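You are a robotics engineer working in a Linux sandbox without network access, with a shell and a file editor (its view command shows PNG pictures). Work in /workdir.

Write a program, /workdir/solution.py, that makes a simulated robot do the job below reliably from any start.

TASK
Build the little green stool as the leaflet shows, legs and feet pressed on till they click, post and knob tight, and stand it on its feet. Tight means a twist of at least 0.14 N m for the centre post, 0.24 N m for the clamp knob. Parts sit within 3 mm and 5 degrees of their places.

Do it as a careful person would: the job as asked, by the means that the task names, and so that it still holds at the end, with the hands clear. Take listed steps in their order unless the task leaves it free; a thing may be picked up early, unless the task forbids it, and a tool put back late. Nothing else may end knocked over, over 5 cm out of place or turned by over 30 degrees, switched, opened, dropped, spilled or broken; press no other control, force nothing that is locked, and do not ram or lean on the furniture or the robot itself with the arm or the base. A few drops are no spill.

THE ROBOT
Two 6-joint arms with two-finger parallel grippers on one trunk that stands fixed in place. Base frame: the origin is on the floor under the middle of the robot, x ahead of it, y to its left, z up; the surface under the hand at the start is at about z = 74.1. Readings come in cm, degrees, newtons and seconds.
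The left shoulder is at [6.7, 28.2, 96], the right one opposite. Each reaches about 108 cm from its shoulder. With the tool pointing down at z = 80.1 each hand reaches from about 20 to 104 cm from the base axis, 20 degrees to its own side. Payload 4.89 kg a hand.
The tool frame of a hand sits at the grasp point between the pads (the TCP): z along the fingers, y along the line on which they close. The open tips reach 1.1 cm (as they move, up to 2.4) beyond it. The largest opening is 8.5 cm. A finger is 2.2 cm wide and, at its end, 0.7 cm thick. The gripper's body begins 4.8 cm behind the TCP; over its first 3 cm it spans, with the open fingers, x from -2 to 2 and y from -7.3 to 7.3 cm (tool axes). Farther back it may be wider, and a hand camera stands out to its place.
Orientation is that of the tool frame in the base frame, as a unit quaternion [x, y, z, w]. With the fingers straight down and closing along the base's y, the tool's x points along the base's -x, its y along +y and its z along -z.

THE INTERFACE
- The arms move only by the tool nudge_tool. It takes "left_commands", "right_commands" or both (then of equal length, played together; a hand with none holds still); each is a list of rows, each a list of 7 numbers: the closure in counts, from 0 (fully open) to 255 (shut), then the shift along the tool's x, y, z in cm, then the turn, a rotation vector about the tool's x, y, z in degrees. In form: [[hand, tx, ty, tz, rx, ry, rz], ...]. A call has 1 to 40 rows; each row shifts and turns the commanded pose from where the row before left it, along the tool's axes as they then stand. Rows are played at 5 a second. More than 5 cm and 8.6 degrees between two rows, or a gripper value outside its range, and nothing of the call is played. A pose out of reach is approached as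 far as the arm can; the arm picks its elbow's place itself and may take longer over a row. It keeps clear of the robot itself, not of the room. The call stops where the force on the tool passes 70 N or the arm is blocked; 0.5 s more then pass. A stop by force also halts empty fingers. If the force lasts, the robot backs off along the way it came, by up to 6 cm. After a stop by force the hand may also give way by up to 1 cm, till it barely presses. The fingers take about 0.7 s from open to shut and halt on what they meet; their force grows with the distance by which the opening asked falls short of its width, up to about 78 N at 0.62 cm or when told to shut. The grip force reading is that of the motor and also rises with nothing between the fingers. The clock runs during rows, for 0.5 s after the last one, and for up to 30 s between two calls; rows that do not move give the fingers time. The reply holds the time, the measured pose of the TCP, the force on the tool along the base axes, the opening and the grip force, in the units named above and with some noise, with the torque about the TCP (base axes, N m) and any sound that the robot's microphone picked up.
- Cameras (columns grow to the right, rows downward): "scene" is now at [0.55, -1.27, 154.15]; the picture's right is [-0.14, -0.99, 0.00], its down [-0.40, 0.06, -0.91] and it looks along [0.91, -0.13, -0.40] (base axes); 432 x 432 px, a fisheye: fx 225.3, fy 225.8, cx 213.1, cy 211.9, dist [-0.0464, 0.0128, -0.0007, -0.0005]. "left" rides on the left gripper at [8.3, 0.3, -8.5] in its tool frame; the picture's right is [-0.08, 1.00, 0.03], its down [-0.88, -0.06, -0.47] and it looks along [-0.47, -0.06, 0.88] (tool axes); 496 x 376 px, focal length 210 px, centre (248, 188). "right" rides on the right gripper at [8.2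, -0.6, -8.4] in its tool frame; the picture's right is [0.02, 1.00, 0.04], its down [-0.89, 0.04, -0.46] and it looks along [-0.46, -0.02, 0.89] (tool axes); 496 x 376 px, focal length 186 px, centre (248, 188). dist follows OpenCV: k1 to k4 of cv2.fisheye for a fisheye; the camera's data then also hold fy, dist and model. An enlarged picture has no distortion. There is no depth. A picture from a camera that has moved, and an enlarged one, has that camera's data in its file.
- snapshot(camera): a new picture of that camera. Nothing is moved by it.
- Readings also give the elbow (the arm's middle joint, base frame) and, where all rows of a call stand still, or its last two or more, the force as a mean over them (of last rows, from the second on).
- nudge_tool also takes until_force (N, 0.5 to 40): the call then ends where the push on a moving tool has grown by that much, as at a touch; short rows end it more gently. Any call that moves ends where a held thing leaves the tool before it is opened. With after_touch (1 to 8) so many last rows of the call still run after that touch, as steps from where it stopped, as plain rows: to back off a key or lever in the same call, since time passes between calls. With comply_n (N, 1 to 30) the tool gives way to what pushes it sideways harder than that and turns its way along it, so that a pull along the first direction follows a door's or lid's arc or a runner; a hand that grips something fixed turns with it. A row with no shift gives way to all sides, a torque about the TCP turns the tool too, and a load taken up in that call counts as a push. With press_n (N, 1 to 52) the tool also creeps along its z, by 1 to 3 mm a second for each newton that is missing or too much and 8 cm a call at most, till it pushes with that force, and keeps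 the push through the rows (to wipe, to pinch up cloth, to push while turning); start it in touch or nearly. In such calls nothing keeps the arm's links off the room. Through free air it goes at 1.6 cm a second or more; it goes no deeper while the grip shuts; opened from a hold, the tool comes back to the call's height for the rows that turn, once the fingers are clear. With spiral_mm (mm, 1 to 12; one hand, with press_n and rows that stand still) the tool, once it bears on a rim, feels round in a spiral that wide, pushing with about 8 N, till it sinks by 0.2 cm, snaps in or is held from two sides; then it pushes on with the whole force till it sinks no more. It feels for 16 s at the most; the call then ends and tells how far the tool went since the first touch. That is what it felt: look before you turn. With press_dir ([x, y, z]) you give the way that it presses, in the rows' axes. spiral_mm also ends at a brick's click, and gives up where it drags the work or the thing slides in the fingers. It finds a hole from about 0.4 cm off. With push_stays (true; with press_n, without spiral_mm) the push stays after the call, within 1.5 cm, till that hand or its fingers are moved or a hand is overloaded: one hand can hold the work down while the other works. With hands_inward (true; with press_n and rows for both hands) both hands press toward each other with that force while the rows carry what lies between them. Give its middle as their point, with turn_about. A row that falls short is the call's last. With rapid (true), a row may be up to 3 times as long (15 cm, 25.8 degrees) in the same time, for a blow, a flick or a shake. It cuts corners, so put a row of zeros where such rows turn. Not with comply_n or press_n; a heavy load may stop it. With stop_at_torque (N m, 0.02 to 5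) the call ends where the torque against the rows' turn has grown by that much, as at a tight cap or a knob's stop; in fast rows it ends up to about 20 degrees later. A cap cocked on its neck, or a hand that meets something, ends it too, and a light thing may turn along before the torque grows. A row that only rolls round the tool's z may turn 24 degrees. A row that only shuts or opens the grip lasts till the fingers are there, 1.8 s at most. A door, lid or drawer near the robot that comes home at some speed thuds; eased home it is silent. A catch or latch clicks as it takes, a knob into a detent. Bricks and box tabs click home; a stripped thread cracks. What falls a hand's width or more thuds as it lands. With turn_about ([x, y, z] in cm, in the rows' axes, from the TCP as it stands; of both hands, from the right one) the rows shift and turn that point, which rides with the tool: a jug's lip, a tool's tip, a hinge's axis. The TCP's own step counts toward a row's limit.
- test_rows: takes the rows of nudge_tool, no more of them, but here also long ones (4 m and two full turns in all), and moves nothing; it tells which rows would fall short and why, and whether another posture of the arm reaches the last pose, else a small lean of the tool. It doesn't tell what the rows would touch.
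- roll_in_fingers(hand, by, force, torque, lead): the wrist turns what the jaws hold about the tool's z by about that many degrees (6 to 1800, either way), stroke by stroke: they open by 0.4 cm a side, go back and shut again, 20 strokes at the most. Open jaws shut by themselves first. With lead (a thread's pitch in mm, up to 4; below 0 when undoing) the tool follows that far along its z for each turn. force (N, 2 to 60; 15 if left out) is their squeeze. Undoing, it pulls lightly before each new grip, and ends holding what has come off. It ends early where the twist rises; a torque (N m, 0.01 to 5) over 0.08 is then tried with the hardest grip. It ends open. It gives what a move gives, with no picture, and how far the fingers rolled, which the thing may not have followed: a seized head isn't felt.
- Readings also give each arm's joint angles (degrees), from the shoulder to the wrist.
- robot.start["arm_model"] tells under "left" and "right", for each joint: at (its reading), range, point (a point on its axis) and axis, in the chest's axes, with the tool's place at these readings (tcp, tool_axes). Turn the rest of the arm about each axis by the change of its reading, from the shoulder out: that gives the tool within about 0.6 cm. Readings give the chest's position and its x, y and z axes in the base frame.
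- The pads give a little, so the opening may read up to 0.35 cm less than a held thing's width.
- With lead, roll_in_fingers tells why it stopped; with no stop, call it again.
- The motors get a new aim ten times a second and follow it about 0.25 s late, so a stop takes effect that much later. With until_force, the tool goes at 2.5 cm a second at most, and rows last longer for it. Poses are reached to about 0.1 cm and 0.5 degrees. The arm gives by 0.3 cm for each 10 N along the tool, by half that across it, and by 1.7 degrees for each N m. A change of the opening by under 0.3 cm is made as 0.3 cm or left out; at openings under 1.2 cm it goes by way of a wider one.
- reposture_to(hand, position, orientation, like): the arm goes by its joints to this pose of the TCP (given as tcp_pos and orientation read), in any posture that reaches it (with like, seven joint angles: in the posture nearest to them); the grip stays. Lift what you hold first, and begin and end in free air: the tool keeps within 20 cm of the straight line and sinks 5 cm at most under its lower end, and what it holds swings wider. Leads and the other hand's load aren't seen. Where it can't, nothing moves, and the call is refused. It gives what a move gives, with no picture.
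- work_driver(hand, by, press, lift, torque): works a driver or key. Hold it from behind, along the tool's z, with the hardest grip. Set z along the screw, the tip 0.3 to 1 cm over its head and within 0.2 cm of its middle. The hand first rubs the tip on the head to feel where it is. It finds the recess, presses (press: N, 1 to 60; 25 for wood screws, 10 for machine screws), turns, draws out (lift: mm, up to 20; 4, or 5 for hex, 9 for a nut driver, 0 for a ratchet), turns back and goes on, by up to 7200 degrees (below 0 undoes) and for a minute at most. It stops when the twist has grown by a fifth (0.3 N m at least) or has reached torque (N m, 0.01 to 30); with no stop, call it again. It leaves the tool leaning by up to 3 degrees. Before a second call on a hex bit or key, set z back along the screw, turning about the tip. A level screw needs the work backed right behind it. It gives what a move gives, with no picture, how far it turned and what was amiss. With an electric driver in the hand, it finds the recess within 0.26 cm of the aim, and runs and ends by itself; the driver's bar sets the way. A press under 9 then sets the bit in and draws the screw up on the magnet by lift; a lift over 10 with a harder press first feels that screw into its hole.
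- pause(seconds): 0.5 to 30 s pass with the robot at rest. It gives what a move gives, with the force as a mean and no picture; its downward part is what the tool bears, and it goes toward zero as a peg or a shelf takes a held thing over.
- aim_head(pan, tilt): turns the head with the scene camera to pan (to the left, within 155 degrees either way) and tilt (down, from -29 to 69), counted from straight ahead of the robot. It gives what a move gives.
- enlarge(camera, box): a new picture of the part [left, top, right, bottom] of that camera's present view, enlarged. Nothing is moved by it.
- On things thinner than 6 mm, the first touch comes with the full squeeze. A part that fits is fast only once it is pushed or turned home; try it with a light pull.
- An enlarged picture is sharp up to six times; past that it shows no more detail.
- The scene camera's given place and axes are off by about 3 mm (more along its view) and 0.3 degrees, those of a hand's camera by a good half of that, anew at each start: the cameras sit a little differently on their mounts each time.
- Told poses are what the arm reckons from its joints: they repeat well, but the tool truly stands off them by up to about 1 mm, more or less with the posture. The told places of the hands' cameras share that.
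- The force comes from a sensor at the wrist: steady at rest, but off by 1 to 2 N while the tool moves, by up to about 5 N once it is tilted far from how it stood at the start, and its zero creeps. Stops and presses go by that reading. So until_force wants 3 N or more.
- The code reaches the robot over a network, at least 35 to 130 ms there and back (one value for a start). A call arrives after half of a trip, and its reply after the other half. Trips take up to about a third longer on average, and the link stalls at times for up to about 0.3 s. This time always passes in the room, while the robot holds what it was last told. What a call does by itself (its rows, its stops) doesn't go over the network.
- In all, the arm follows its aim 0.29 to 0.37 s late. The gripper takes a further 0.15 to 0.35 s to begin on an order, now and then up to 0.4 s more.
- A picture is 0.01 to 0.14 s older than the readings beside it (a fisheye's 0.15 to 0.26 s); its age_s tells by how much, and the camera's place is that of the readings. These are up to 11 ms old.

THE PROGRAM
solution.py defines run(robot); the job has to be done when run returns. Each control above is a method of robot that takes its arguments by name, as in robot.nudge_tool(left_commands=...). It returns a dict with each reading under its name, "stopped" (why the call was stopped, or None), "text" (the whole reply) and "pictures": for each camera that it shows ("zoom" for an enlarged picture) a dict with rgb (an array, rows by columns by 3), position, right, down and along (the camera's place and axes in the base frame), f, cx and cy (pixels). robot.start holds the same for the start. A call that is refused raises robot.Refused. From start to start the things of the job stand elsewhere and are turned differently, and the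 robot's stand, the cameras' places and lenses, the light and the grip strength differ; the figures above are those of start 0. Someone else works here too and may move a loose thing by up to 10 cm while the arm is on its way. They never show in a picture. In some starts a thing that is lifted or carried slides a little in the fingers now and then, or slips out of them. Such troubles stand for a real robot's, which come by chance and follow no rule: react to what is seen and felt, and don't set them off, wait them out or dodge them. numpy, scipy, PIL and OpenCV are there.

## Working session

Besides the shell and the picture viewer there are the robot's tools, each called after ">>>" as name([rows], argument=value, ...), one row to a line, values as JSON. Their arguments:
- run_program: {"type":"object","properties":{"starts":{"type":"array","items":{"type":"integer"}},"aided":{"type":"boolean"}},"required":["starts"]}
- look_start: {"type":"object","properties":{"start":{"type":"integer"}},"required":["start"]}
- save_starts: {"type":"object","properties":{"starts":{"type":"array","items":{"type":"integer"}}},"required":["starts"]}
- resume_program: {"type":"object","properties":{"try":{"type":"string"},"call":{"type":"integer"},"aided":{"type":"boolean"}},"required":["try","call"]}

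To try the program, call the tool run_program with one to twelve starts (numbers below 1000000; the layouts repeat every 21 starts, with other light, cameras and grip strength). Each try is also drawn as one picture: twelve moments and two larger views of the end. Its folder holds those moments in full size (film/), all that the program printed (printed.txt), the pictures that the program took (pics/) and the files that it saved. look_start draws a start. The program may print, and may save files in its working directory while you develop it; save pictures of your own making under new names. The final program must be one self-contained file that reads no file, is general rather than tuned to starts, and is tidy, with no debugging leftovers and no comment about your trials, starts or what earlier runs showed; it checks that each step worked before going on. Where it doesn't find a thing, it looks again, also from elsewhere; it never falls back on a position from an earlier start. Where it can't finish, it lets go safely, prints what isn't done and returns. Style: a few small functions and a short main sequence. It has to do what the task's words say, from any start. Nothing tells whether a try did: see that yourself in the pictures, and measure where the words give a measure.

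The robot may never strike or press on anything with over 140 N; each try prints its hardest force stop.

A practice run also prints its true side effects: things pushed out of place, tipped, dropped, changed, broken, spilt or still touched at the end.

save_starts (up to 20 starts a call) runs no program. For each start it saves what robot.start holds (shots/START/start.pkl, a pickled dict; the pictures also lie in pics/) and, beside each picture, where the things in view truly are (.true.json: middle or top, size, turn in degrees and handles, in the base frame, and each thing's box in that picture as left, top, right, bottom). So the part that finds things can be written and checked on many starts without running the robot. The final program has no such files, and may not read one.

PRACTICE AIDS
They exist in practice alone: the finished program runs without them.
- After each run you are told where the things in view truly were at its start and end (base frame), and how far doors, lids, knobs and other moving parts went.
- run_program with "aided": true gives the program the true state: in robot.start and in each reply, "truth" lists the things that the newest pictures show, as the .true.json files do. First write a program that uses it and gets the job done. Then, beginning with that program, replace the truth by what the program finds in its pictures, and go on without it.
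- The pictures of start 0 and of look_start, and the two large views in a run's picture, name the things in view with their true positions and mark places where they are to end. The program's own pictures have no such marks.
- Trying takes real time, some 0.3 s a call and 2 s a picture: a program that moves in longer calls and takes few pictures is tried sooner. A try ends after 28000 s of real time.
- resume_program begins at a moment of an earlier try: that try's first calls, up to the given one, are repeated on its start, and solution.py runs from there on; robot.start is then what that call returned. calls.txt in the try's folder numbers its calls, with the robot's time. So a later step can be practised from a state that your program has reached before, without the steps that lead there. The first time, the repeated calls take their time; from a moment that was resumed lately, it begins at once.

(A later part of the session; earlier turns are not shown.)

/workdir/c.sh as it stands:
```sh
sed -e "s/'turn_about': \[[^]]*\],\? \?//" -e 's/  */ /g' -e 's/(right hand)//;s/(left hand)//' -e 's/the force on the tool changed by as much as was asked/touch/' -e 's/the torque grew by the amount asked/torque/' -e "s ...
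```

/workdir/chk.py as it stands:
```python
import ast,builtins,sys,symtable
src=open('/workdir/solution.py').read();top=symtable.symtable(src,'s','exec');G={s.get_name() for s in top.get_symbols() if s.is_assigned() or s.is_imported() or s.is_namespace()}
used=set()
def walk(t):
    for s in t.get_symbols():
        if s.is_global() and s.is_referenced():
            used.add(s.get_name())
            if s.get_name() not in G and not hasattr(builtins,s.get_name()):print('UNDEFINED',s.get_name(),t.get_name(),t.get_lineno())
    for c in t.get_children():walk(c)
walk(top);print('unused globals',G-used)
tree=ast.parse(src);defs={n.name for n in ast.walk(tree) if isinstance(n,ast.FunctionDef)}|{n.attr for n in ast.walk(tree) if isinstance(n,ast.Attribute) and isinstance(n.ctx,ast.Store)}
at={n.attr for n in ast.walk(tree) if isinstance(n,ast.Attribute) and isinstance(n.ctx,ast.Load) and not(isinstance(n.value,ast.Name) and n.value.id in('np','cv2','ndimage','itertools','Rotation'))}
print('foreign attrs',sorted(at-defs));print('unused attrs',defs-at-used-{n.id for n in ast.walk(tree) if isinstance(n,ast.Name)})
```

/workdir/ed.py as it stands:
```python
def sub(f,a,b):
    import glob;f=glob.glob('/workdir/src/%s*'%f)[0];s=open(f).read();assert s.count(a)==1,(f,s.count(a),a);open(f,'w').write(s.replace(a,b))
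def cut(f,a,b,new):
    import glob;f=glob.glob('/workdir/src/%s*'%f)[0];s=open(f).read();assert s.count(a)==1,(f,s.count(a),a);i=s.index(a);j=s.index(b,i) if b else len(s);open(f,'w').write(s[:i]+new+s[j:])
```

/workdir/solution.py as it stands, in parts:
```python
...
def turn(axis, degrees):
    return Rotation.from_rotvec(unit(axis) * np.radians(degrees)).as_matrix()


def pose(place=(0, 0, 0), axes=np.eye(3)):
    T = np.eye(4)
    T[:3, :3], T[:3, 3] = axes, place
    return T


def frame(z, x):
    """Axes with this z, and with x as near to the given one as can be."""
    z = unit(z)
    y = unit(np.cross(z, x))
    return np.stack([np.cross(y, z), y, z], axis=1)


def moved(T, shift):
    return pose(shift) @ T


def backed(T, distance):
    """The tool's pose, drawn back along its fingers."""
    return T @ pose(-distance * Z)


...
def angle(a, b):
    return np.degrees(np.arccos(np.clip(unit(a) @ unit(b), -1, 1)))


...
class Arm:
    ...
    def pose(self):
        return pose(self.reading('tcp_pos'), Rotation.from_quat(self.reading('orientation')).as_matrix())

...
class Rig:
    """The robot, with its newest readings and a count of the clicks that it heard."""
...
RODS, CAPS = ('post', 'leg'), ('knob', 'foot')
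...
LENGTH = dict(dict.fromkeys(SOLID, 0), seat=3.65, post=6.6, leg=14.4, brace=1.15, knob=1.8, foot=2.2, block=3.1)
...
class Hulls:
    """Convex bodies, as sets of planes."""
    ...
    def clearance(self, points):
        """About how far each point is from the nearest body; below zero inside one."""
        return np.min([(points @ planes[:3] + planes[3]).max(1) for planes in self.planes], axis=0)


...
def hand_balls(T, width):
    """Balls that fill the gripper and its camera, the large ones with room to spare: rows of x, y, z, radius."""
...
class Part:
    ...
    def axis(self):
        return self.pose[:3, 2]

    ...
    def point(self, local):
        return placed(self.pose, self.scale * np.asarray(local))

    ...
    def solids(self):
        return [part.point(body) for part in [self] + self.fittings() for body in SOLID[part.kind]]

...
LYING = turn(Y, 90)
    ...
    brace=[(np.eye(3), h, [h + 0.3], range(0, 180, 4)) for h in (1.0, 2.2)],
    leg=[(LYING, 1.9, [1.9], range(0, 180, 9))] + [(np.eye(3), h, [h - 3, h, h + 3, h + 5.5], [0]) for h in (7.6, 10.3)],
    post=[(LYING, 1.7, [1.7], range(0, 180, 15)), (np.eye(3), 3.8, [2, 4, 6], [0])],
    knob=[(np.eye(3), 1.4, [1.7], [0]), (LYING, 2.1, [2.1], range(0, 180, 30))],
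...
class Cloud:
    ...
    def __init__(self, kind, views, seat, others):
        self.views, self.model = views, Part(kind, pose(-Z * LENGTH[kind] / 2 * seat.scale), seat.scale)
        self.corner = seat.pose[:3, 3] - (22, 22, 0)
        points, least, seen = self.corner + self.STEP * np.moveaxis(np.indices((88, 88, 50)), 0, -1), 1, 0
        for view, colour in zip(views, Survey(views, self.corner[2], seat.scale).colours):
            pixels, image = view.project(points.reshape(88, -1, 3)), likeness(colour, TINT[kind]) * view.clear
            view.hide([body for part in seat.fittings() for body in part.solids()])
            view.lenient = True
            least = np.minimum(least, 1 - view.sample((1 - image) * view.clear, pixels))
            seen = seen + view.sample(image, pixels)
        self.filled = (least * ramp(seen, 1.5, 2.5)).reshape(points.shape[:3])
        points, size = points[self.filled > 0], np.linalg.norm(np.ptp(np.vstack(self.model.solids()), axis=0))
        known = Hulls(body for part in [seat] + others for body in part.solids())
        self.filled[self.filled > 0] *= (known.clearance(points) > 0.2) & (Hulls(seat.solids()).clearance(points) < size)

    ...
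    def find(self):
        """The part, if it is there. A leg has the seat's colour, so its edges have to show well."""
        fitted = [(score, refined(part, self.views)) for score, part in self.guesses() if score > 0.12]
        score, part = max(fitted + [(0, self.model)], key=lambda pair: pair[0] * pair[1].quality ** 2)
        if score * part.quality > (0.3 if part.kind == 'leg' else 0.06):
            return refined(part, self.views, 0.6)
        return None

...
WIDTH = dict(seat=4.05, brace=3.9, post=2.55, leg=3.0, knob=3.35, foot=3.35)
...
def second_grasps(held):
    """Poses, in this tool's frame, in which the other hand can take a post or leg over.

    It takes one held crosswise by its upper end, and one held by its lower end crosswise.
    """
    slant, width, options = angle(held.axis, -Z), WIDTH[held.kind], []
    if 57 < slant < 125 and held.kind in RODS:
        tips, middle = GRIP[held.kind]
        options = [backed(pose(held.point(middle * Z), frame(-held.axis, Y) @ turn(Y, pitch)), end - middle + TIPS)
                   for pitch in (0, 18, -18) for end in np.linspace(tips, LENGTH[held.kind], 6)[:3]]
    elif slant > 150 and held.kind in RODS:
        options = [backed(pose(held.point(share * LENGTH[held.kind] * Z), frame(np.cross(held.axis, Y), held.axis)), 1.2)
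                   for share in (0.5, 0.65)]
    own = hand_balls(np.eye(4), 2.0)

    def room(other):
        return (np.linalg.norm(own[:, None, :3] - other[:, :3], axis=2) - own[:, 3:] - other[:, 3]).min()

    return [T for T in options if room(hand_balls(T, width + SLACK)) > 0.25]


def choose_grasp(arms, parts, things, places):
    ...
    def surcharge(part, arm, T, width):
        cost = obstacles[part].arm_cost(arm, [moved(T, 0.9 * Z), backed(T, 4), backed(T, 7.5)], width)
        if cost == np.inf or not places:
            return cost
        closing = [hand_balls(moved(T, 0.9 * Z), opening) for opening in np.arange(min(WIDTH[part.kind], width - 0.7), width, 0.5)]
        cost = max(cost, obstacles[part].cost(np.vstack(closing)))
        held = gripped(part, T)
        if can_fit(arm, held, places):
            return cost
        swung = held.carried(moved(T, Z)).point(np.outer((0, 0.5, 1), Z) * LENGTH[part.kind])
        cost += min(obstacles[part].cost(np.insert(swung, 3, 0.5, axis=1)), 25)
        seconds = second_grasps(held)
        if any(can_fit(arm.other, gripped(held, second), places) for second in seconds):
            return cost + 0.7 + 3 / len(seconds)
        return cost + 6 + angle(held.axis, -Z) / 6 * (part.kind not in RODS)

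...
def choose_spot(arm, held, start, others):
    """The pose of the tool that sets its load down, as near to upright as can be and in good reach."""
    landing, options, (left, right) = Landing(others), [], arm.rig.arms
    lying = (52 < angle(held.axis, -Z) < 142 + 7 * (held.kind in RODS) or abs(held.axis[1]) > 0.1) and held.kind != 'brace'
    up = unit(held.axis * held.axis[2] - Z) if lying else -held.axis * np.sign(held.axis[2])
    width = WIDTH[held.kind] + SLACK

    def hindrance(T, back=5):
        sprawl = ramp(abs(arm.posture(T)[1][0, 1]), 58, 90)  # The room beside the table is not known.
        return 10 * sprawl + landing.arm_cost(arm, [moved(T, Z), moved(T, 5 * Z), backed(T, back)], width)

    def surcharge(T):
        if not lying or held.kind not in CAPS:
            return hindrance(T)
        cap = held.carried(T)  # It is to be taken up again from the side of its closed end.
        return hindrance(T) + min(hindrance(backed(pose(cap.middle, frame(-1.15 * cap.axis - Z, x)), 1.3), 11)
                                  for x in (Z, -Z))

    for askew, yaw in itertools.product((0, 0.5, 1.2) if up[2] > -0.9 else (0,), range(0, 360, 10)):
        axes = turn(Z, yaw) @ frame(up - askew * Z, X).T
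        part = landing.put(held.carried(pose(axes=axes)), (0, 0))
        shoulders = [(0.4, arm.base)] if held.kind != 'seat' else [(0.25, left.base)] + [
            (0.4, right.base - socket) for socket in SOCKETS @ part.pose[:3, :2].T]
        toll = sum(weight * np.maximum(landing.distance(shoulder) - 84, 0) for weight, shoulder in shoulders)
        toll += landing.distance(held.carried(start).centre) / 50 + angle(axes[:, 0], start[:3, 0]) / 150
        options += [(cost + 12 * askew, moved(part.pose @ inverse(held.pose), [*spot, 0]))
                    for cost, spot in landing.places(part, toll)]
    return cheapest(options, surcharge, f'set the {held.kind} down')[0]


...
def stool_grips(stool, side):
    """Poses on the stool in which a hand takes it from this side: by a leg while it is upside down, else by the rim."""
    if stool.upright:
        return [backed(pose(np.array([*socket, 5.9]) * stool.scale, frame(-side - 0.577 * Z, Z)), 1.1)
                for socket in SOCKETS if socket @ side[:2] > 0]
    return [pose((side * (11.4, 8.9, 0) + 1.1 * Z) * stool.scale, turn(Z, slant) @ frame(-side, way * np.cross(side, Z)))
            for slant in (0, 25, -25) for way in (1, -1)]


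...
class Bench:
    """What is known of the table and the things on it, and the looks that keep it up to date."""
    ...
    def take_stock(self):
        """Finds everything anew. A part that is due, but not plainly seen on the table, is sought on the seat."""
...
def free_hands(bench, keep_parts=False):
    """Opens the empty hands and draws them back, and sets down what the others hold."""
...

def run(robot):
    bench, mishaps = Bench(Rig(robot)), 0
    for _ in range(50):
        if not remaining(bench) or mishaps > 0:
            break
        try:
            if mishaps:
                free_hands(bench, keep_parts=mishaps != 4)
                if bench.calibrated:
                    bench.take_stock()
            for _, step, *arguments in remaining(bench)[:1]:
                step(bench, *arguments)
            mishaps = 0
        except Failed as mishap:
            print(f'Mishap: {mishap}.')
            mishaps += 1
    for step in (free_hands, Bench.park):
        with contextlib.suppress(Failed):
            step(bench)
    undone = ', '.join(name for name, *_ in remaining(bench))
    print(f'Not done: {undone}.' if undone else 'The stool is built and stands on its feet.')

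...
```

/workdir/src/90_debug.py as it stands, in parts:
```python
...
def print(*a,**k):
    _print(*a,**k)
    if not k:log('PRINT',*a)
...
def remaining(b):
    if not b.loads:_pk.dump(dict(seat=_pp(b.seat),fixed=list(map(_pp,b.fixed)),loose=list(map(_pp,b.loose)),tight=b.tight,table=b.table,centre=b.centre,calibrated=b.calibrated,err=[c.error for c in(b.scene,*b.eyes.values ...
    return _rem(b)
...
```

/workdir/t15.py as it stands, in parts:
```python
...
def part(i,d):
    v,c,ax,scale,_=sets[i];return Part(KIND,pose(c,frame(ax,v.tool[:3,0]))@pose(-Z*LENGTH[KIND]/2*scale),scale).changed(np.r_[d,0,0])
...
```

View /tmp/m.png

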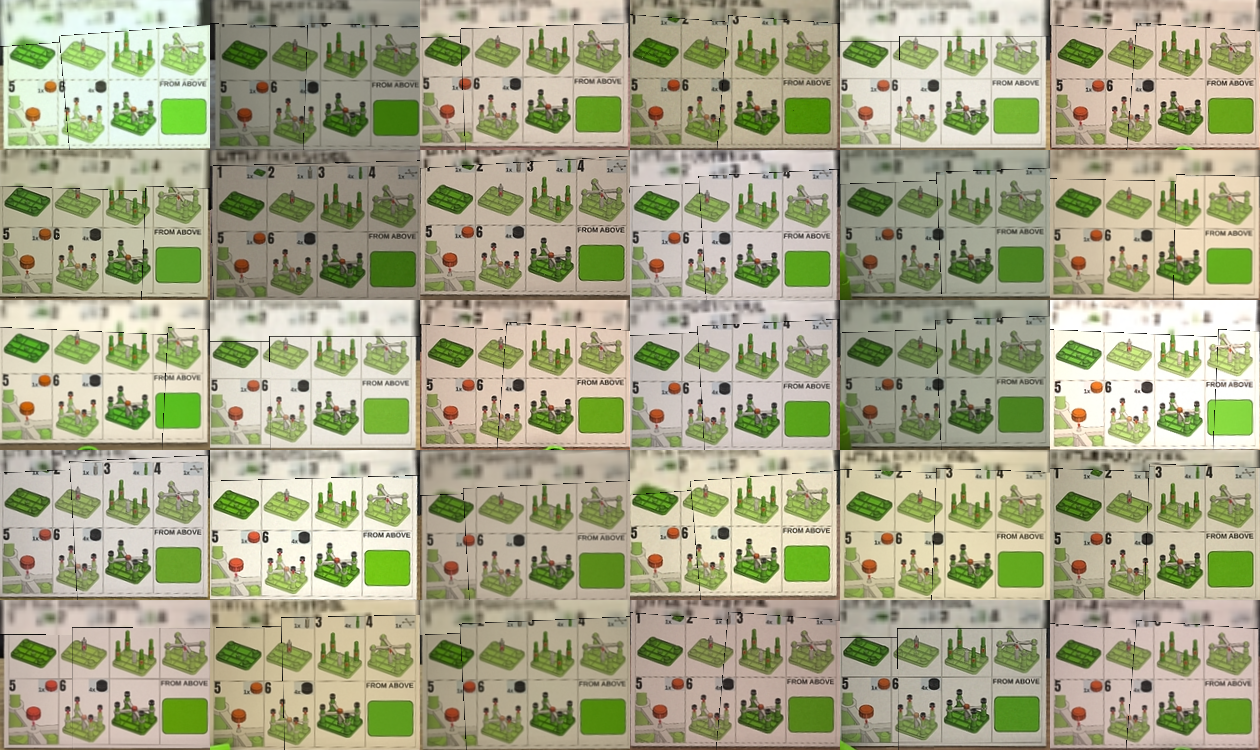

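```bash
cd /workdir && python - <<'E'
from ed import *
sub('50','''    leg=[(LYING, 1.9, [1.9], range(0, 180, 9))] + [(np.eye(3), h, [h - 3, h, h + 3, h + 5.5], [0]) for h in (7.6, 10.3)],''','''    leg=[(LYING, 1.9, [1.9], range(0, 180, 9))]
    + [(np.eye(3), h, [h - 3, h, h + 3, h + 5.5], [0]) for h in (7.6, 10.3)],''')
sub('55','''        self.filled[self.filled > 0] *= (known.clearance(points) > 0.2) & (Hulls(seat.solids()).clearance(points) < size)''','''        near = Hulls(seat.solids()).clearance(points) < size
        self.filled[self.filled > 0] *= near & (known.clearance(points) > 0.2)''')
sub('55','''        if score * part.quality > (0.3 if part.kind == 'leg' else 0.06):
''','''        least_merit, least_quality = (0.3, 0.45) if part.kind == 'leg' else (0.06, 0)
        if score * part.quality > least_merit and part.quality > least_quality:
''')
sub('60','''        options = [backed(pose(held.point(share * LENGTH[held.kind] * Z), frame(np.cross(held.axis, Y), held.axis)), 1.2)
                   for share in (0.5, 0.65)]''','''        across = frame(np.cross(held.axis, Y), held.axis)
        options = [backed(pose(held.point(share * LENGTH[held.kind] * Z), across), 1.2) for share in (0.5, 0.65)]''')
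sub('60','''        closing = [hand_balls(moved(T, 0.9 * Z), opening) for opening in np.arange(min(WIDTH[part.kind], width - 0.7), width, 0.5)]
        cost = max(cost, obstacles[part].cost(np.vstack(closing)))''','''        closing = np.arange(min(WIDTH[part.kind], width - 0.7), width, 0.5)
        cost = max(cost, obstacles[part].cost(np.vstack([hand_balls(moved(T, 0.9 * Z), w) for w in closing])))''')
sub('60','''    lying = (52 < angle(held.axis, -Z) < 142 + 7 * (held.kind in RODS) or abs(held.axis[1]) > 0.1) and held.kind != 'brace'
''','''    crosswise = 52 < angle(held.axis, -Z) < (149 if held.kind in RODS else 142)
    lying = held.kind != 'brace' and (crosswise or abs(held.axis[1]) > 0.1)
''')
sub('60','''    return [pose((side * (11.4, 8.9, 0) + 1.1 * Z) * stool.scale, turn(Z, slant) @ frame(-side, way * np.cross(side, Z)))
''','''    rim = (side * (11.4, 8.9, 0) + 1.1 * Z) * stool.scale
    return [pose(rim, turn(Z, slant) @ frame(-side, way * np.cross(side, Z)))
''')
cut('80','def run(robot):',None,'''def wind_up(bench):
    """Lets go of everything, clears the hands away and tells how far the job got."""
    for _ in range(2):
        for step in (free_hands, Bench.park):
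            with contextlib.suppress(Failed):
                step(bench)
    undone = ', '.join(name for name, *_ in remaining(bench))
    print(f'Not done: {undone}.' if undone else 'The stool is built and stands on its feet.')


def run(robot):
    bench, mishaps = Bench(Rig(robot)), 0
    for _ in range(50):
        if not remaining(bench) or mishaps > 8:
            break
        try:
            if mishaps:
                free_hands(bench, keep_parts=mishaps != 4)
                if bench.calibrated:
                    bench.take_stock()
            for _, step, *arguments in remaining(bench)[:1]:
                step(bench, *arguments)
            mishaps = 0
        except (Failed, np.linalg.LinAlgError, cv2.error) as mishap:
            print(f'Mishap: {mishap}.')
            mishaps += 1
    wind_up(bench)
''')
E
cat > mk.py <<'E'
import glob,sys
fs=sorted(glob.glob('/workdir/src/[1-%s]*.py'%('8' if 'final' in sys.argv else '9')))
open('/workdir/solution.py','w').write('\n\n\n'.join(open(f).read().strip('\n') for f in fs)+'\n')
E
echo 'python /workdir/mk.py $1' > b.sh; sh b.sh final; awk 'length>120' solution.py; python chk.py | head -1; python -m pyflakes solution.py 2>&1 | head -3; wc solution.py; sh b.sh; sed -n '60,104p' src/90_debug.py | cut -c1-200; rm -rf /tmp/src_v6; cp -r src /tmp/src_v6; df -h . | tail -1
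```

```text
unused globals {'run'}
python3.13: No module named pyflakes
 1777 10794 85682 solution.py
            for u in v.project(v.outline(p.bodies(),v.clear)[0]):cv2.circle(im,tuple(np.int32(u*8+4)),6,(255,0,255),-1,shift=3)
        ims.append(cv2.resize(im,(im.shape[1]*376//im.shape[0],376)))
    cv2.imwrite(f'v{b.rig.n:04d}_{tag}.jpg',np.hstack(ims))
def _rl(r,b,arm,*a):
    log('LOAD',_err(_LF[0][0]),'held',arm.held.pose[:3,3],arm.held.axis);_save(b,'load',[_LF[0][0]],_LF[0][1])
_wrap(Bench,'review_load',_rl)
def _rs(r,b,*a):log('SEAT',_err(b.seat));_save(b,'seat',[b.seat],_LF[0][1])
_wrap(Bench,'review_seat',_rs)
_HS=[0,0]
_wrap(_G,'unevenness',lambda r,*a:_HS.append(min(r,default=-1)))
def _in(r,b,*a):log('SEEN',_err(r),'q2 %.2f'%_LF[0][0].quality,('hole %.2f %.2f'%(_HS[-2],_HS[-1]))*(r.kind in CAPS));_save(b,'seen',[r],_LF[0][1])
_wrap(Bench,'inspect',_in)
def _sv(r,b,*a):
    log('SURVEY table %.2f scale %.3f'%(b.table,b.seat.scale),*['\n     '+_err(p) for p in [b.seat]+b.loose]);_save(b,'survey',b.fixed,_LF[0][1])
_wrap(Bench,'survey',_sv)
_B=[]
def _cl(r,c):
    b=_B[0];log('STRAY',r and _err(r));_save(b,'stray',[r] if r else [],c.views)
_wrap(Cloud,'find',_cl)
_ci=Cloud.__init__
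def _cin(c,kind,views,seat,others):
    _pk.dump(dict(views=[(v.told,v.focal,v.centre,v.rgb.astype('f2'),v.clear.astype('u1'),v.camera.error) for v in views],seat=_pp(seat),fixed=list(map(_pp,others)),loose=[],table=seat.pose[2,3],truth
Cloud.__init__=_cin
_wrap(_G,'choose_grasp',lambda r,*a:log('GRASP',r[1].name,r[0].kind,r[2][:3,3],r[2][:3,2],'w%.1f'%r[3],'held',gripped(r[0],r[2]).pose[:3,3]))
_wrap(_G,'line_up',lambda r,*a:log('HOME',r[:3,3]))
_print=print
def print(*a,**k):
    _print(*a,**k)
    if not k:log('PRINT',*a)
_wrap(_G,'holds_fast',lambda r,b,*a:(log('FAST',r,_err(_LF[0][0])),_save(b,'fast',[_LF[0][0]],_LF[0][1])))
import pickle as _pk,base64 as _b64
_rem=remaining
def _pp(p):return (p.kind,p.pose,p.scale,p.fitted)
def remaining(b):
    if not b.loads:_pk.dump(dict(seat=_pp(b.seat),fixed=list(map(_pp,b.fixed)),loose=list(map(_pp,b.loose)),tight=b.tight,table=b.table,centre=b.centre,calibrated=b.calibrated,err=[c.error for c in(b.
    return _rem(b)
_RESUME=None
def _init(r,b,*a):
    _B.append(b)
    if _RESUME:
        d=_pk.loads(_b64.b64decode(_RESUME))
        for c,e in zip((b.scene,*b.eyes.values()),d.pop('err')):c.error=e
        for arm,w in zip(b.arms,d.pop('w')):arm.width=w
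        vars(b).update(d);b.seat=Part(*b.seat);b.fixed=[Part(*p) for p in b.fixed];b.loose=[Part(*p) for p in b.loose]
_wrap(Bench,'__init__',_init)
/dev/vda        252G  5.5G   76G   7% /
```

>>> run_program(starts=[71,72,73,74,75,76,77,78,79,80,81,82])

```text
start 71: the program ran to its end; ended at 1178 s after 674 calls; force stops 0; side effects: none; picture: runs/051_start71/film.png
truly, at the start (base frame, cm): stool seat middle [85.9, 3.4, 75.2], turned 12.0 degrees; cross brace middle [94.7, -25.8, 75.4], turned 107.0 degrees; centre post middle [74.2, 33.3, 75.4], turned 59.0 degrees; stool leg middle [70.9, 39.5, 74.9], turned -144.0 degrees; stool leg middle [85.7, 22.3, 81.1], turned 115.0 degrees; stool leg middle [99.0, 31.3, 74.9], turned -78.0 degrees; stool leg middle [102.2, 40.8, 74.9], turned -74.0 degrees; clamp knob middle [76.1, -21.0, 75.1], turned -162.0 degrees; rubber foot middle [81.1, -28.6, 75.3], turned -168.0 degrees; rubber foot middle [82.6, -41.7, 75.3], turned 56.0 degrees; rubber foot middle [80.5, -33.9, 75.3], turned 124.0 degrees; rubber foot middle [75.8, 17.5, 75.2], turned -66.0 degrees; stool leg insert middle [83.9, 26.6, 74.9], turned -73.0 degrees
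truly, at the end (base frame, cm): stool seat middle [81.9, 0.1, 86.7], turned -180.0 degrees; cross brace middle [82.0, 0.1, 79.5], turned -180.0 degrees; stool leg middle [73.8, 5.8, 81.0], turned -9.0 degrees; stool leg middle [90.0, 5.9, 81.0], turned 27.0 degrees; stool leg middle [73.8, -5.6, 81.0], turned 19.0 degrees; rubber foot middle [73.8, 5.8, 74.5], turned 55.0 degrees; rubber foot middle [73.8, -5.6, 74.5], turned 76.0 degrees; rubber foot middle [90.0, 5.9, 74.5], turned 169.0 degrees
Mishap: the seat is no longer where it was seen.
Mishap: the seat is no longer where it was seen.
Mishap: the leg is no longer where it was seen.
Mishap: the brace slipped out of the right hand.
The stool is built and stands on its feet.

start 72: the program ran to its end; ended at 1111 s after 634 calls; force stops 0; side effects: none; picture: runs/051_start72/film.png
truly, at the start (base frame, cm): stool seat middle [81.9, -23.1, 76.2], turned -168.0 degrees; cross brace middle [83.4, -60.8, 76.3], turned -93.0 degrees; centre post middle [66.3, 17.1, 76.5], turned 40.0 degrees; stool leg middle [69.5, -3.3, 76.7], turned 167.0 degrees; stool leg middle [90.9, 0.0, 76.7], turned 130.0 degrees; stool leg middle [93.5, 10.2, 81.6], turned -3.0 degrees; stool leg middle [93.6, 17.6, 76.0], turned -57.0 degrees; clamp knob middle [65.1, -45.0, 76.1], turned -144.0 degrees; rubber foot middle [71.4, -39.1, 76.3], turned 93.0 degrees; rubber foot middle [60.1, -57.9, 76.3], turned -43.0 degrees; rubber foot middle [70.0, 7.3, 76.3], turned -24.0 degrees; rubber foot middle [57.8, -52.7, 76.0], turned 41.0 degrees; stool leg insert middle [76.9, 8.1, 76.0], turned -88.0 degrees; stool brace insert middle [74.7, -51.8, 75.1], turned -109.0 degrees
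truly, at the end (base frame, cm): stool seat middle [78.7, -19.7, 88.2], turned -163.0 degrees; cross brace middle [78.7, -19.6, 80.8], turned 17.0 degrees; stool leg middle [85.0, -11.5, 82.3], turned -129.0 degrees; stool leg middle [72.4, -27.8, 82.3], turned 136.0 degrees; stool leg middle [68.9, -16.5, 82.3], turned 73.0 degrees; rubber foot middle [85.0, -11.5, 75.5], turned -64.0 degrees; rubber foot middle [72.4, -27.8, 75.5], turned -23.0 degrees; rubber foot middle [68.9, -16.5, 75.5], turned 92.0 degrees
Mishap: the fingers met something beside the leg.
Mishap: the fingers met something beside the leg.
The stool is built and stands on its feet.

start 73: the program ran to its end; ended at 1119 s after 602 calls; force stops 0; side effects: none; picture: runs/051_start73/film.png
truly, at the start (base frame, cm): stool seat middle [79.5, -22.9, 76.6], turned -165.0 degrees; cross brace middle [78.5, -57.7, 76.8], turned -121.0 degrees; centre post middle [73.7, 4.8, 76.8], turned -39.0 degrees; stool leg middle [74.0, 14.6, 82.6], turned -177.0 degrees; stool leg middle [93.8, -6.5, 76.3], turned -77.0 degrees; stool leg middle [88.4, 21.1, 76.3], turned 88.0 degrees; stool leg middle [99.2, 7.9, 76.3], turned 24.0 degrees; clamp knob middle [64.2, -2.1, 75.7], turned 28.0 degrees; rubber foot middle [66.8, -43.5, 76.7], turned 92.0 degrees; rubber foot middle [58.5, -61.9, 76.7], turned -55.0 degrees; rubber foot middle [59.2, -52.4, 76.7], turned 27.0 degrees; rubber foot middle [61.6, -41.1, 76.7], turned -45.0 degrees; stool leg insert middle [80.7, 6.9, 76.3], turned -88.0 degrees; stool brace insert middle [70.9, -55.1, 75.6], turned -107.0 degrees
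truly, at the end (base frame, cm): stool seat middle [79.8, -22.0, 88.2], turned -172.0 degrees; cross brace middle [79.8, -22.0, 81.0], turned -172.0 degrees; stool leg middle [72.6, -28.8, 82.5], turned 124.0 degrees; stool leg middle [70.9, -17.4, 82.5], turned -48.0 degrees; stool leg middle [87.1, -15.1, 82.5], turned -175.0 degrees; rubber foot middle [72.6, -28.8, 75.9], turned 80.0 degrees; rubber foot middle [87.1, -15.1, 75.9], turned 120.0 degrees; rubber foot middle [70.9, -17.4, 75.9], turned 155.0 degrees
Mishap: the leg is no longer where it was seen.
The stool is built and stands on its feet.

start 74: the program ran to its end; ended at 1306 s after 705 calls; force stops 0; side effects: none; picture: runs/051_start74/film.png
truly, at the start (base frame, cm): stool seat middle [81.4, -0.5, 76.3], turned -80.0 degrees; cross brace middle [88.2, -38.2, 76.4], turned 160.0 degrees; centre post middle [69.5, 28.7, 76.6], turned 121.0 degrees; stool leg middle [69.8, 22.3, 76.8], turned -10.0 degrees; stool leg middle [70.4, 12.5, 76.0], turned -89.0 degrees; stool leg middle [95.8, 31.4, 76.0], turned 2.0 degrees; stool leg middle [103.9, 23.1, 76.0], turned -120.0 degrees; clamp knob middle [67.8, 37.4, 76.2], turned -25.0 degrees; rubber foot middle [65.7, -24.1, 76.3], turned 77.0 degrees; rubber foot middle [68.9, -42.7, 76.3], turned -175.0 degrees; rubber foot middle [68.0, -35.7, 76.3], turned -119.0 degrees; rubber foot middle [72.0, -24.9, 76.3], turned 125.0 degrees; stool leg insert middle [79.6, 29.2, 76.0], turned -85.0 degrees; stool brace insert middle [78.4, -30.2, 75.1], turned -78.0 degrees
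truly, at the end (base frame, cm): stool seat middle [79.8, 0.2, 88.7], turned 8.0 degrees; cross brace middle [79.8, 0.2, 81.0], turned 8.0 degrees; stool leg middle [87.6, 7.4, 82.6], turned -56.0 degrees; stool leg middle [71.9, -7.1, 82.6], turned 40.0 degrees; stool leg middle [70.3, 5.1, 82.6], turned 87.0 degrees; rubber foot middle [70.3, 5.1, 75.6], turned -100.0 degrees; rubber foot middle [87.6, 7.4, 75.6], turned 48.0 degrees; rubber foot middle [71.9, -7.1, 75.6], turned 65.0 degrees
Mishap: the knob did not go on.
The stool is built and stands on its feet.

start 75: the program ran to its end; ended at 624 s after 314 calls; force stops 0; side effects: ks post on the floor; picture: runs/051_start75/film.png
truly, at the start (base frame, cm): stool seat middle [87.6, -3.9, 75.5], turned -4.0 degrees; cross brace middle [88.2, -34.6, 75.7], turned 139.0 degrees; centre post middle [88.2, 47.6, 75.0], turned 44.0 degrees; stool leg middle [74.8, 35.6, 75.9], turned 3.0 degrees; stool leg middle [75.3, 23.0, 75.9], turned -31.0 degrees; stool leg middle [102.8, 25.2, 75.4], turned 72.0 degrees; stool leg middle [101.3, 17.7, 80.6], turned -154.0 degrees; clamp knob middle [84.1, 14.1, 74.6], turned -98.0 degrees; rubber foot middle [74.6, -27.1, 75.6], turned 69.0 degrees; rubber foot middle [68.9, -42.0, 75.6], turned 82.0 degrees; rubber foot middle [64.6, -25.5, 75.6], turned 85.0 degrees; rubber foot middle [68.9, -37.4, 75.6], turned -169.0 degrees; stool brace insert middle [79.0, -31.8, 74.4], turned -84.0 degrees; stool leg insert middle [84.0, 27.4, 75.2], turned -106.0 degrees
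truly, at the end (base frame, cm): stool seat middle [75.6, -2.4, 75.5], turned -80.0 degrees; cross brace middle [89.2, -33.7, 75.7], turned 139.0 degrees; centre post middle [85.2, 62.7, 1.0], turned -40.0 degrees; stool leg middle [74.8, 35.6, 75.9], turned 3.0 degrees; stool leg middle [75.3, 23.0, 75.9], turned -31.0 degrees; stool leg middle [102.8, 25.2, 75.4], turned 72.0 degrees; stool leg middle [101.3, 17.7, 80.6], turned -154.0 degrees; clamp knob middle [84.1, 14.1, 74.6], turned -98.0 degrees; rubber foot middle [74.7, -27.0, 75.6], turned 69.0 degrees; rubber foot middle [69.0, -42.0, 75.6], turned 82.0 degrees; rubber foot middle [64.6, -25.4, 75.6], turned 85.0 degrees; rubber foot middle [69.0, -37.3, 75.6], turned -169.0 degrees
Mishap: the post slipped out of the left hand.
Mishap: the post slipped out of the left hand.
Mishap: the right hand missed the post.
Mishap: the right hand missed the post.
Mishap: the right hand missed the post.
Mishap: the right hand missed the post.
Mishap: the fingers met something beside the post.
Mishap: the fingers met something beside the post.
Mishap: the right hand missed the post.
Not done: fit a post, tighten the post, fit a leg, fit a leg, fit a leg, fit a leg, fit a brace, fit a knob, tighten the knob, fit a foot, fit a foot, fit a foot, fit a foot, stand the stool on its feet.

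start 76: the program ran to its end; ended at 1138 s after 641 calls; force stops 0; side effects: none; picture: runs/051_start76/film.png
truly, at the start (base frame, cm): stool seat middle [87.5, -1.7, 75.1], turned -80.0 degrees; cross brace middle [94.7, -43.2, 75.2], turned 121.0 degrees; centre post middle [64.1, 30.6, 75.4], turned 161.0 degrees; stool leg middle [68.8, 37.8, 75.5], turned 42.0 degrees; stool leg middle [85.9, 13.5, 74.8], turned -90.0 degrees; stool leg middle [96.6, 24.7, 74.8], turned 100.0 degrees; stool leg middle [85.9, 22.1, 81.3], turned -61.0 degrees; clamp knob middle [69.4, 21.3, 75.0], turned 135.0 degrees; rubber foot middle [69.1, -26.3, 75.2], turned 145.0 degrees; rubber foot middle [77.4, -41.8, 75.2], turned 120.0 degrees; rubber foot middle [80.1, -29.5, 75.2], turned -5.0 degrees; rubber foot middle [71.9, -36.3, 75.2], turned -171.0 degrees; stool leg insert middle [76.9, 26.5, 74.8], turned -87.0 degrees; stool brace insert middle [85.7, -33.8, 74.0], turned -74.0 degrees
truly, at the end (base frame, cm): stool seat middle [81.0, -1.7, 87.2], turned -20.0 degrees; cross brace middle [81.0, -1.6, 79.7], turned -20.0 degrees; stool leg middle [74.9, 6.9, 81.3], turned 105.0 degrees; stool leg middle [87.0, -10.2, 81.3], turned -47.0 degrees; stool leg middle [91.0, 1.1, 81.3], turned -88.0 degrees; stool leg middle [70.9, -4.5, 81.3], turned -138.0 degrees; rubber foot middle [87.0, -10.2, 74.4], turned -149.0 degrees; rubber foot middle [74.9, 6.9, 74.4], turned 42.0 degrees; rubber foot middle [70.9, -4.5, 74.4], turned -80.0 degrees; rubber foot middle [91.0, 1.1, 74.4], turned 66.0 degrees
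Mishap: there is no way to hand the post over.
Mishap: the foot slipped out of the right hand.
The stool is built and stands on its feet.

start 77: the program ran to its end; ended at 1091 s after 584 calls; force stops 0; side effects: none; picture: runs/051_start77/film.png
truly, at the start (base frame, cm): stool seat middle [87.5, 9.3, 76.2], turned -126.0 degrees; cross brace middle [86.7, -23.4, 76.2], turned 94.0 degrees; centre post middle [64.1, 44.4, 76.4], turned 180.0 degrees; stool leg middle [75.0, 28.2, 76.2], turned -144.0 degrees; stool leg middle [83.0, 51.4, 82.1], turned -48.0 degrees; stool leg middle [98.7, 41.6, 75.9], turned -36.0 degrees; stool leg middle [91.7, 54.2, 75.9], turned 117.0 degrees; clamp knob middle [74.5, -8.7, 76.1], turned 56.0 degrees; rubber foot middle [74.3, -28.5, 76.3], turned 5.0 degrees; rubber foot middle [73.8, -20.7, 76.3], turned -113.0 degrees; rubber foot middle [72.9, -14.4, 76.3], turned -162.0 degrees; rubber foot middle [67.3, 30.3, 76.2], turned 93.0 degrees; stool brace insert middle [83.4, -19.1, 75.1], turned -94.0 degrees; stool leg insert middle [77.7, 40.5, 75.9], turned -81.0 degrees
truly, at the end (base frame, cm): stool seat middle [82.2, 11.9, 87.7], turned -159.0 degrees; cross brace middle [82.2, 11.8, 80.6], turned 21.0 degrees; stool leg middle [72.5, 14.2, 82.1], turned 109.0 degrees; stool leg middle [87.7, 20.2, 82.1], turned 56.0 degrees; stool leg middle [76.7, 3.5, 82.1], turned 112.0 degrees; rubber foot middle [72.5, 14.2, 75.5], turned 178.0 degrees; rubber foot middle [76.7, 3.5, 75.5], turned -126.0 degrees; rubber foot middle [87.7, 20.2, 75.5], turned -87.0 degrees; desk fan vanes middle [45.3, -75.3, 121.9], turned to 0.0 degrees (shut 0.0, open 180.0); desk fan speed dial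 middle [45.0, -72.5, 100.1], turned to 0.0 degrees (shut 0.0, open 120.0)
truly, parts that move: desk fan vanes turns from 0 (shut) to 180 (open) degrees: 0 at the start, 0 to 0 on the way, 0 at the end; desk fan speed dial turns from 0 (shut) to 120 (open) degrees: 0 at the start, 0 to 0 on the way, 0 at the end
The stool is built and stands on its feet.

start 78: the program ran to its end; ended at 1140 s after 597 calls; force stops 0; side effects: none; picture: runs/051_start78/film.png
truly, at the start (base frame, cm): stool seat middle [85.7, -16.5, 75.5], turned -165.0 degrees; cross brace middle [89.8, -39.9, 75.6], turned -122.0 degrees; centre post middle [81.2, -6.8, 75.0], turned -84.0 degrees; stool leg middle [70.0, 19.6, 76.0], turned -74.0 degrees; stool leg middle [91.8, 32.2, 75.3], turned -101.0 degrees; stool leg middle [98.0, 7.1, 75.3], turned -119.0 degrees; stool leg middle [99.7, 16.5, 80.9], turned 103.0 degrees; rubber foot middle [73.9, 12.3, 75.6], turned -16.0 degrees; rubber foot middle [72.2, -57.7, 75.6], turned -106.0 degrees; rubber foot middle [71.8, -42.2, 75.6], turned -103.0 degrees; rubber foot middle [68.0, -43.8, 75.6], turned 0.0 degrees; stool leg insert middle [80.5, 13.2, 75.3], turned -85.0 degrees
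truly, at the end (base frame, cm): stool seat middle [81.3, -14.7, 87.4], turned -149.0 degrees; cross brace middle [81.3, -14.8, 80.0], turned -149.0 degrees; stool leg middle [71.1, -14.0, 81.5], turned 35.0 degrees; stool leg middle [85.4, -5.4, 81.5], turned -13.0 degrees; stool leg middle [77.2, -24.1, 81.5], turned 51.0 degrees; rubber foot middle [77.2, -24.1, 74.8], turned -28.0 degrees; rubber foot middle [85.4, -5.4, 74.8], turned -178.0 degrees; rubber foot middle [71.1, -14.0, 74.8], turned -41.0 degrees
Mishap: the left hand missed the leg.
The stool is built and stands on its feet.

start 79: the program ran to its end; ended at 1059 s after 605 calls; force stops 0; side effects: none; picture: runs/051_start79/film.png
truly, at the start (base frame, cm): stool seat middle [83.5, -4.9, 75.1], turned 86.0 degrees; cross brace middle [84.2, -43.9, 75.2], turned 172.0 degrees; centre post middle [77.6, 20.0, 75.3], turned 48.0 degrees; stool leg middle [74.4, 22.7, 75.6], turned 54.0 degrees; stool leg middle [76.3, 31.0, 75.6], turned 24.0 degrees; stool leg middle [100.4, 34.9, 74.8], turned -4.0 degrees; stool leg middle [101.3, 24.0, 74.8], turned -96.0 degrees; clamp knob middle [68.2, 23.8, 74.2], turned -22.0 degrees; rubber foot middle [67.3, -29.2, 75.2], turned 12.0 degrees; rubber foot middle [67.7, -47.1, 75.2], turned 93.0 degrees; rubber foot middle [69.4, -36.0, 75.2], turned 65.0 degrees; rubber foot middle [66.7, -39.7, 75.2], turned -133.0 degrees; stool leg insert middle [83.0, 22.5, 74.8], turned -95.0 degrees; stool brace insert middle [77.2, -38.8, 74.0], turned -96.0 degrees
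truly, at the end (base frame, cm): stool seat middle [81.3, -7.4, 86.8], turned 147.0 degrees; cross brace middle [81.3, -7.4, 79.5], turned -32.0 degrees; stool leg middle [85.1, -16.8, 81.0], turned -120.0 degrees; stool leg middle [71.2, -7.9, 81.0], turned 58.0 degrees; stool leg middle [91.4, -7.0, 81.0], turned -109.0 degrees; stool leg middle [77.5, 1.9, 81.0], turned 74.0 degrees; rubber foot middle [85.1, -16.8, 74.4], turned -43.0 degrees; rubber foot middle [91.4, -7.0, 74.4], turned -30.0 degrees; rubber foot middle [77.5, 1.9, 74.4], turned -18.0 degrees; rubber foot middle [71.2, -7.9, 74.4], turned -180.0 degrees
The stool is built and stands on its feet.

start 80: the program ran to its end; ended at 1080 s after 604 calls; force stops 0; side effects: none; picture: runs/051_start80/film.png
truly, at the start (base frame, cm): stool seat middle [81.4, -22.6, 76.6], turned 6.0 degrees; cross brace middle [88.7, -65.0, 76.7], turned -155.0 degrees; centre post middle [72.4, 18.6, 76.9], turned 103.0 degrees; stool leg middle [80.4, 13.5, 77.1], turned -9.0 degrees; stool leg middle [75.3, -4.2, 76.9], turned -57.0 degrees; stool leg middle [100.9, 15.5, 76.3], turned 56.0 degrees; stool leg middle [102.7, 5.0, 76.3], turned 20.0 degrees; clamp knob middle [76.1, 7.1, 76.5], turned -60.0 degrees; rubber foot middle [69.3, -42.6, 75.9], turned -106.0 degrees; rubber foot middle [67.8, -59.2, 76.7], turned -88.0 degrees; rubber foot middle [77.0, -49.0, 76.7], turned 171.0 degrees; rubber foot middle [74.0, -53.5, 76.7], turned 127.0 degrees; stool leg insert middle [83.5, 6.1, 76.3], turned -101.0 degrees; stool brace insert middle [81.3, -56.8, 75.4], turned -117.0 degrees
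truly, at the end (base frame, cm): stool seat middle [80.9, -22.3, 88.7], turned 9.0 degrees; cross brace middle [80.9, -22.3, 81.2], turned -171.0 degrees; stool leg middle [88.4, -15.1, 82.8], turned 49.0 degrees; stool leg middle [73.3, -29.6, 82.8], turned 51.0 degrees; stool leg middle [71.5, -17.6, 82.8], turned 118.0 degrees; rubber foot middle [88.4, -15.1, 75.9], turned 98.0 degrees; rubber foot middle [73.3, -29.6, 75.9], turned 106.0 degrees; rubber foot middle [71.5, -17.6, 75.9], turned 64.0 degrees
Mishap: the right hand missed the foot.
The stool is built and stands on its feet.

start 81: the program ran to its end; ended at 1078 s after 595 calls; force stops 0; side effects: none; picture: runs/051_start81/film.png
truly, at the start (base frame, cm): stool seat middle [88.4, -9.9, 76.6], turned -180.0 degrees; cross brace middle [88.2, -39.7, 76.3], turned -166.0 degrees; centre post middle [79.6, 33.6, 76.0], turned 153.0 degrees; stool leg middle [93.3, 39.7, 76.3], turned -94.0 degrees; stool leg middle [74.0, 23.9, 77.1], turned 145.0 degrees; stool leg middle [102.6, 31.0, 76.3], turned -100.0 degrees; stool leg middle [105.4, 16.7, 76.3], turned 55.0 degrees; clamp knob middle [73.0, 14.4, 76.4], turned -94.0 degrees; rubber foot middle [68.0, -26.8, 76.6], turned -160.0 degrees; rubber foot middle [66.7, -47.8, 76.6], turned 147.0 degrees; rubber foot middle [70.6, -33.9, 76.6], turned 94.0 degrees; rubber foot middle [65.5, -38.9, 76.6], turned 149.0 degrees; stool brace insert middle [77.8, -38.4, 75.4], turned -95.0 degrees; stool leg insert middle [85.9, 19.8, 76.3], turned -91.0 degrees
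truly, at the end (base frame, cm): stool seat middle [83.8, -9.2, 88.8], turned 168.0 degrees; cross brace middle [83.9, -9.1, 81.2], turned 168.0 degrees; stool leg middle [76.6, -1.4, 82.8], turned 135.0 degrees; stool leg middle [93.5, -5.1, 82.8], turned -91.0 degrees; stool leg middle [74.0, -13.3, 82.8], turned 95.0 degrees; stool leg middle [90.9, -17.0, 82.8], turned -128.0 degrees; clamp knob middle [83.8, -9.2, 79.7], turned -37.0 degrees; rubber foot middle [93.5, -5.1, 75.8], turned -128.0 degrees; rubber foot middle [74.0, -13.3, 75.8], turned -77.0 degrees; rubber foot middle [90.9, -17.0, 75.8], turned 139.0 degrees; rubber foot middle [76.6, -1.4, 75.8], turned 15.0 degrees
The stool is built and stands on its feet.

start 82: the program ran to its end; ended at 898 s after 495 calls; force stops 0; side effects: ks leg1 on the floor; picture: runs/051_start82/film.png
truly, at the start (base frame, cm): stool seat middle [87.8, -5.3, 75.9], turned -109.0 degrees; cross brace middle [87.0, -34.5, 75.8], turned -20.0 degrees; centre post middle [75.4, 25.0, 76.1], turned -113.0 degrees; stool leg middle [85.9, 30.2, 82.2], turned 153.0 degrees; stool leg middle [84.0, 35.8, 76.4], turned -177.0 degrees; stool leg middle [105.8, 25.2, 75.6], turned -106.0 degrees; stool leg middle [102.7, 32.6, 81.4], turned -146.0 degrees; clamp knob middle [89.1, 14.6, 75.7], turned 178.0 degrees; rubber foot middle [73.3, -24.9, 75.9], turned 84.0 degrees; rubber foot middle [67.1, -41.1, 75.9], turned 74.0 degrees; rubber foot middle [72.0, -30.1, 75.9], turned 117.0 degrees; rubber foot middle [70.2, -34.9, 75.9], turned 66.0 degrees; stool brace insert middle [80.5, -36.2, 74.7], turned -104.0 degrees; stool leg insert middle [85.5, 25.3, 75.6], turned -89.0 degrees
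truly, at the end (base frame, cm): stool seat middle [80.5, -4.8, 75.9], turned -99.0 degrees; cross brace middle [87.0, -34.5, 75.8], turned -20.0 degrees; centre post middle [80.5, -4.8, 80.6], turned 112.0 degrees; stool leg middle [75.9, 4.7, 81.9], turned -111.0 degrees; stool leg middle [57.0, 101.7, 1.6], turned 43.0 degrees; stool leg middle [113.3, 22.5, 75.6], turned 22.0 degrees; stool leg middle [88.0, 2.7, 81.9], turned -96.0 degrees; clamp knob middle [89.1, 14.6, 75.7], turned 178.0 degrees; rubber foot middle [73.3, -24.9, 75.9], turned 84.0 degrees; rubber foot middle [67.1, -41.1, 75.9], turned 74.0 degrees; rubber foot middle [72.0, -30.1, 75.9], turned 117.0 degrees; rubber foot middle [70.2, -34.9, 75.9], turned 66.0 degrees
Mishap: the leg is no longer where it was seen.
Mishap: the leg slipped out of the left hand.
Mishap: no leg is to be seen.
Mishap: no leg is to be seen.
Mishap: no leg is to be seen.
Mishap: no leg is to be seen.
Mishap: no leg is to be seen.
Mishap: no leg is to be seen.
Mishap: no leg is to be seen.
Not done: fit a leg, fit a leg, fit a brace, fit a knob, tighten the knob, fit a foot, fit a foot, fit a foot, fit a foot, stand the stool on its feet.
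```

```bash
cd /workdir && grep -B12 -m1 thud runs/051_start82/log.txt | sh c.sh 130; echo; grep -B14 'PRINT Mishap: the leg slipped' runs/051_start82/log.txt | sh c.sh 130; echo ---75; grep -B15 'PRINT Mishap: the post slipped' runs/051_start75/log.txt | sh c.sh 130 | grep -v ' L[23] '; grep thud runs/051_start75/log.txt | sh c.sh 130
```

```text
GRASP left post [76.48 27.3 77.74] [ 0. 0. -1.] w4.3 held [ 2.05 -0. 1.23]
 #55 t102 R13 [48.08, -33.08, 119.95] F[-0.3, 0.2, -0.3] Mz0.02 op5.88/0 q7=-6
 #56 t106 L14 [70.99, 29.68, 93.7] F[0.1, 0.2, -0.1] Mz0.0 op6.52/0 q7=-115
 #58 t109 L9 [76.46, 27.28, 85.26] F[0.4, -0.2, 0.0] Mz0.04 op6.52/0 q7=-113
SEEN post [75.82 26.12 76.07] ax[-0.41 -0.91 -0. ] q0.89 q2 0.89 
GRASP left post [76.88 27.14 77.31] [ 0. 0. -1.] w4.3 held [ 2.05 -0. 1.23]
 #60 t111 L2 [76.85, 27.08, 84.79] F[0.2, 0.3, -0.5] Mz0.02 op4.32/0 q7=-113
 #61 t112 L3 [76.86, 27.15, 80.97] F[0.1, -0.4, 0.2] Mz0.04 op4.32/0 q7=-113
 #62 t115 {until_force: 5} L10 [76.83, 27.13, 77.31] F[0.6, -0.2, -0.3] Mz0.01 op4.32/0 q7=-113
 #63 t116 L1 [76.83, 27.13, 77.31] F[0.3, -0.2, -0.2] Mz0.02 op2.92/0 q7=-113
 #64 t118 L1 [76.83, 27.13, 77.31] F[0.3, 0.0, -0.2] Mz0.02 op2.64/0 q7=-113 heard: thud

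SEEN leg [105.91 25.25 75.66] ax[-0.28 -0.96 -0.02] q0.90 q2 0.93 
GRASP left leg [104.97 24.65 76.78] [ 0.6 0.38 -0.71] w8.0 held [5.37 0. 6.77]
 #224 t406 L2 [100.5, 21.91, 82.13] F[2.9, 0.8, -2.6] Mz0.08 op8.08/0 q7=-147
 #225 t408 L3 [102.75, 23.26, 79.4] F[2.2, 1.0, -2.9] Mz0.0 op8.08/0 q7=-148
 #226 t410 {until_force: 5} L10 [104.93, 24.6, 76.79] F[2.5, 0.4, -2.5] Mz0.07 op8.08/0 q7=-150
 #227 t412 L1 [105.0, 24.59, 76.87] F[2.9, 0.3, -1.4] Mz0.04 op3.36/9 q7=-150
 #228 t413 L1 [104.99, 24.63, 76.86] F[3.4, 0.6, 0.2] Mz0.04 op3.36/17 q7=-150
 #229 t415 L1 [104.99, 24.6, 76.86] F[3.4, 0.6, 0.3] Mz0.04 op3.2/36 q7=-149
 #230 t416 L5 [105.01, 24.61, 80.79] F[2.7, 1.3, -3.5] Mz0.0 op3.2/36 q7=-149
LOAD leg [106.54 25.65 79.46] ax[-0.82 -0.57 0.02] q0.94 held [ 5.54 -0.51 7.6 ] [-0.69 0.06 -0.72]
== set_down real 384
 #233 FAILED [98.42, 31.81, 89.5] 0.0 15.0 [47.99, -32.87, 120.11] 8.52 0.0
PRINT Mishap: the leg slipped out of the left hand.
---75
SEEN post [87.48 48.39 74.75] ax[ 0.69 -0.72 0.02] q0.77 q2 0.86 
GRASP left post [86.58 49.33 75.95] [ 0.02 -0.02 -1. ] w4.3 held [ 1.92 -0. 1.23]
 #62 t116 {until_force: 5} L10 [86.61, 49.35, 76.05] F[-0.1, -0.3, 0.0] Mz-0.01 op4.32/0 q7=-61
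 #63 t118 L1 [86.61, 49.34, 76.1] F[-0.3, -0.5, 1.3] Mz-0.01 op2.73/0 q7=-61
 #64 t119 L1 [86.59, 49.32, 76.1] F[-1.1, -0.8, 3.1] Mz0.0 op2.44/1 q7=-61
 #65 t121 L1 [86.57, 49.3, 76.11] F[-1.0, -1.0, 2.5] Mz-0.01 op2.44/82 q7=-61
 #66 t123 L5 [86.56, 49.33, 80.01] F[-0.1, 0.1, -0.6] Mz-0.04 op2.44/82 q7=-61
LOAD post [87.5 48.4 78.57] ax[ 0.69 -0.72 0.02] q0.72 held [1.94 0.01 1.41] [-1. 0. 0.01]
== hand_over real 109
 #69 FAILED [86.02, 37.99, 92.74] 0.0 3.9 [48.08, -33.04, 120.03] 5.6 0.2
PRINT Mishap: the post slipped out of the left hand.
--
SEEN post [89.83 44.25 74.69] ax[-0.99 0.17 -0. ] q0.67 q2 0.73 
GRASP left post [91.09 44.03 75.92] [ 0. -0. -1.] w4.3 held [-1.92 -0. 1.24]
 #102 t185 {until_force: 5} L10 [91.05, 44.07, 75.91] F[-0.4, -0.3, 0.4] Mz-0.01 op4.41/0 q7=-20
 #103 t186 L1 [91.07, 44.01, 76.05] F[-1.1, -1.9, 3.2] Mz0.01 op2.81/1 q7=-20
 #104 t188 L1 [91.04, 44.09, 76.08] F[-0.9, -0.2, 3.5] Mz-0.03 op2.44/7 q7=-20
 #105 t189 L1 [91.05, 44.09, 76.09] F[-1.3, -0.8, 4.1] Mz-0.01 op2.44/95 q7=-20
 #106 t191 L5 [91.07, 44.08, 79.92] F[-0.2, -0.1, -1.3] Mz-0.01 op2.44/95 q7=-20
LOAD post [89.74 44.33 78.61] ax[-0.99 0.17 0.01] q0.45 held [-1.86 0.01 1.37] [ 1. 0. -0.]
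== hand_over real 165
 #109 FAILED [91.05, 44.04, 92.64] 0.0 76.8 [47.97, -33.1, 120.01] 8.53 0.0
PRINT Mishap: the post slipped out of the left hand.
 #110 t194 L1 [91.06, 44.04, 92.63] F[-0.2, -0.4, -0.7] Mz0.01 op1.8/0 q7=19 heard: thud
```

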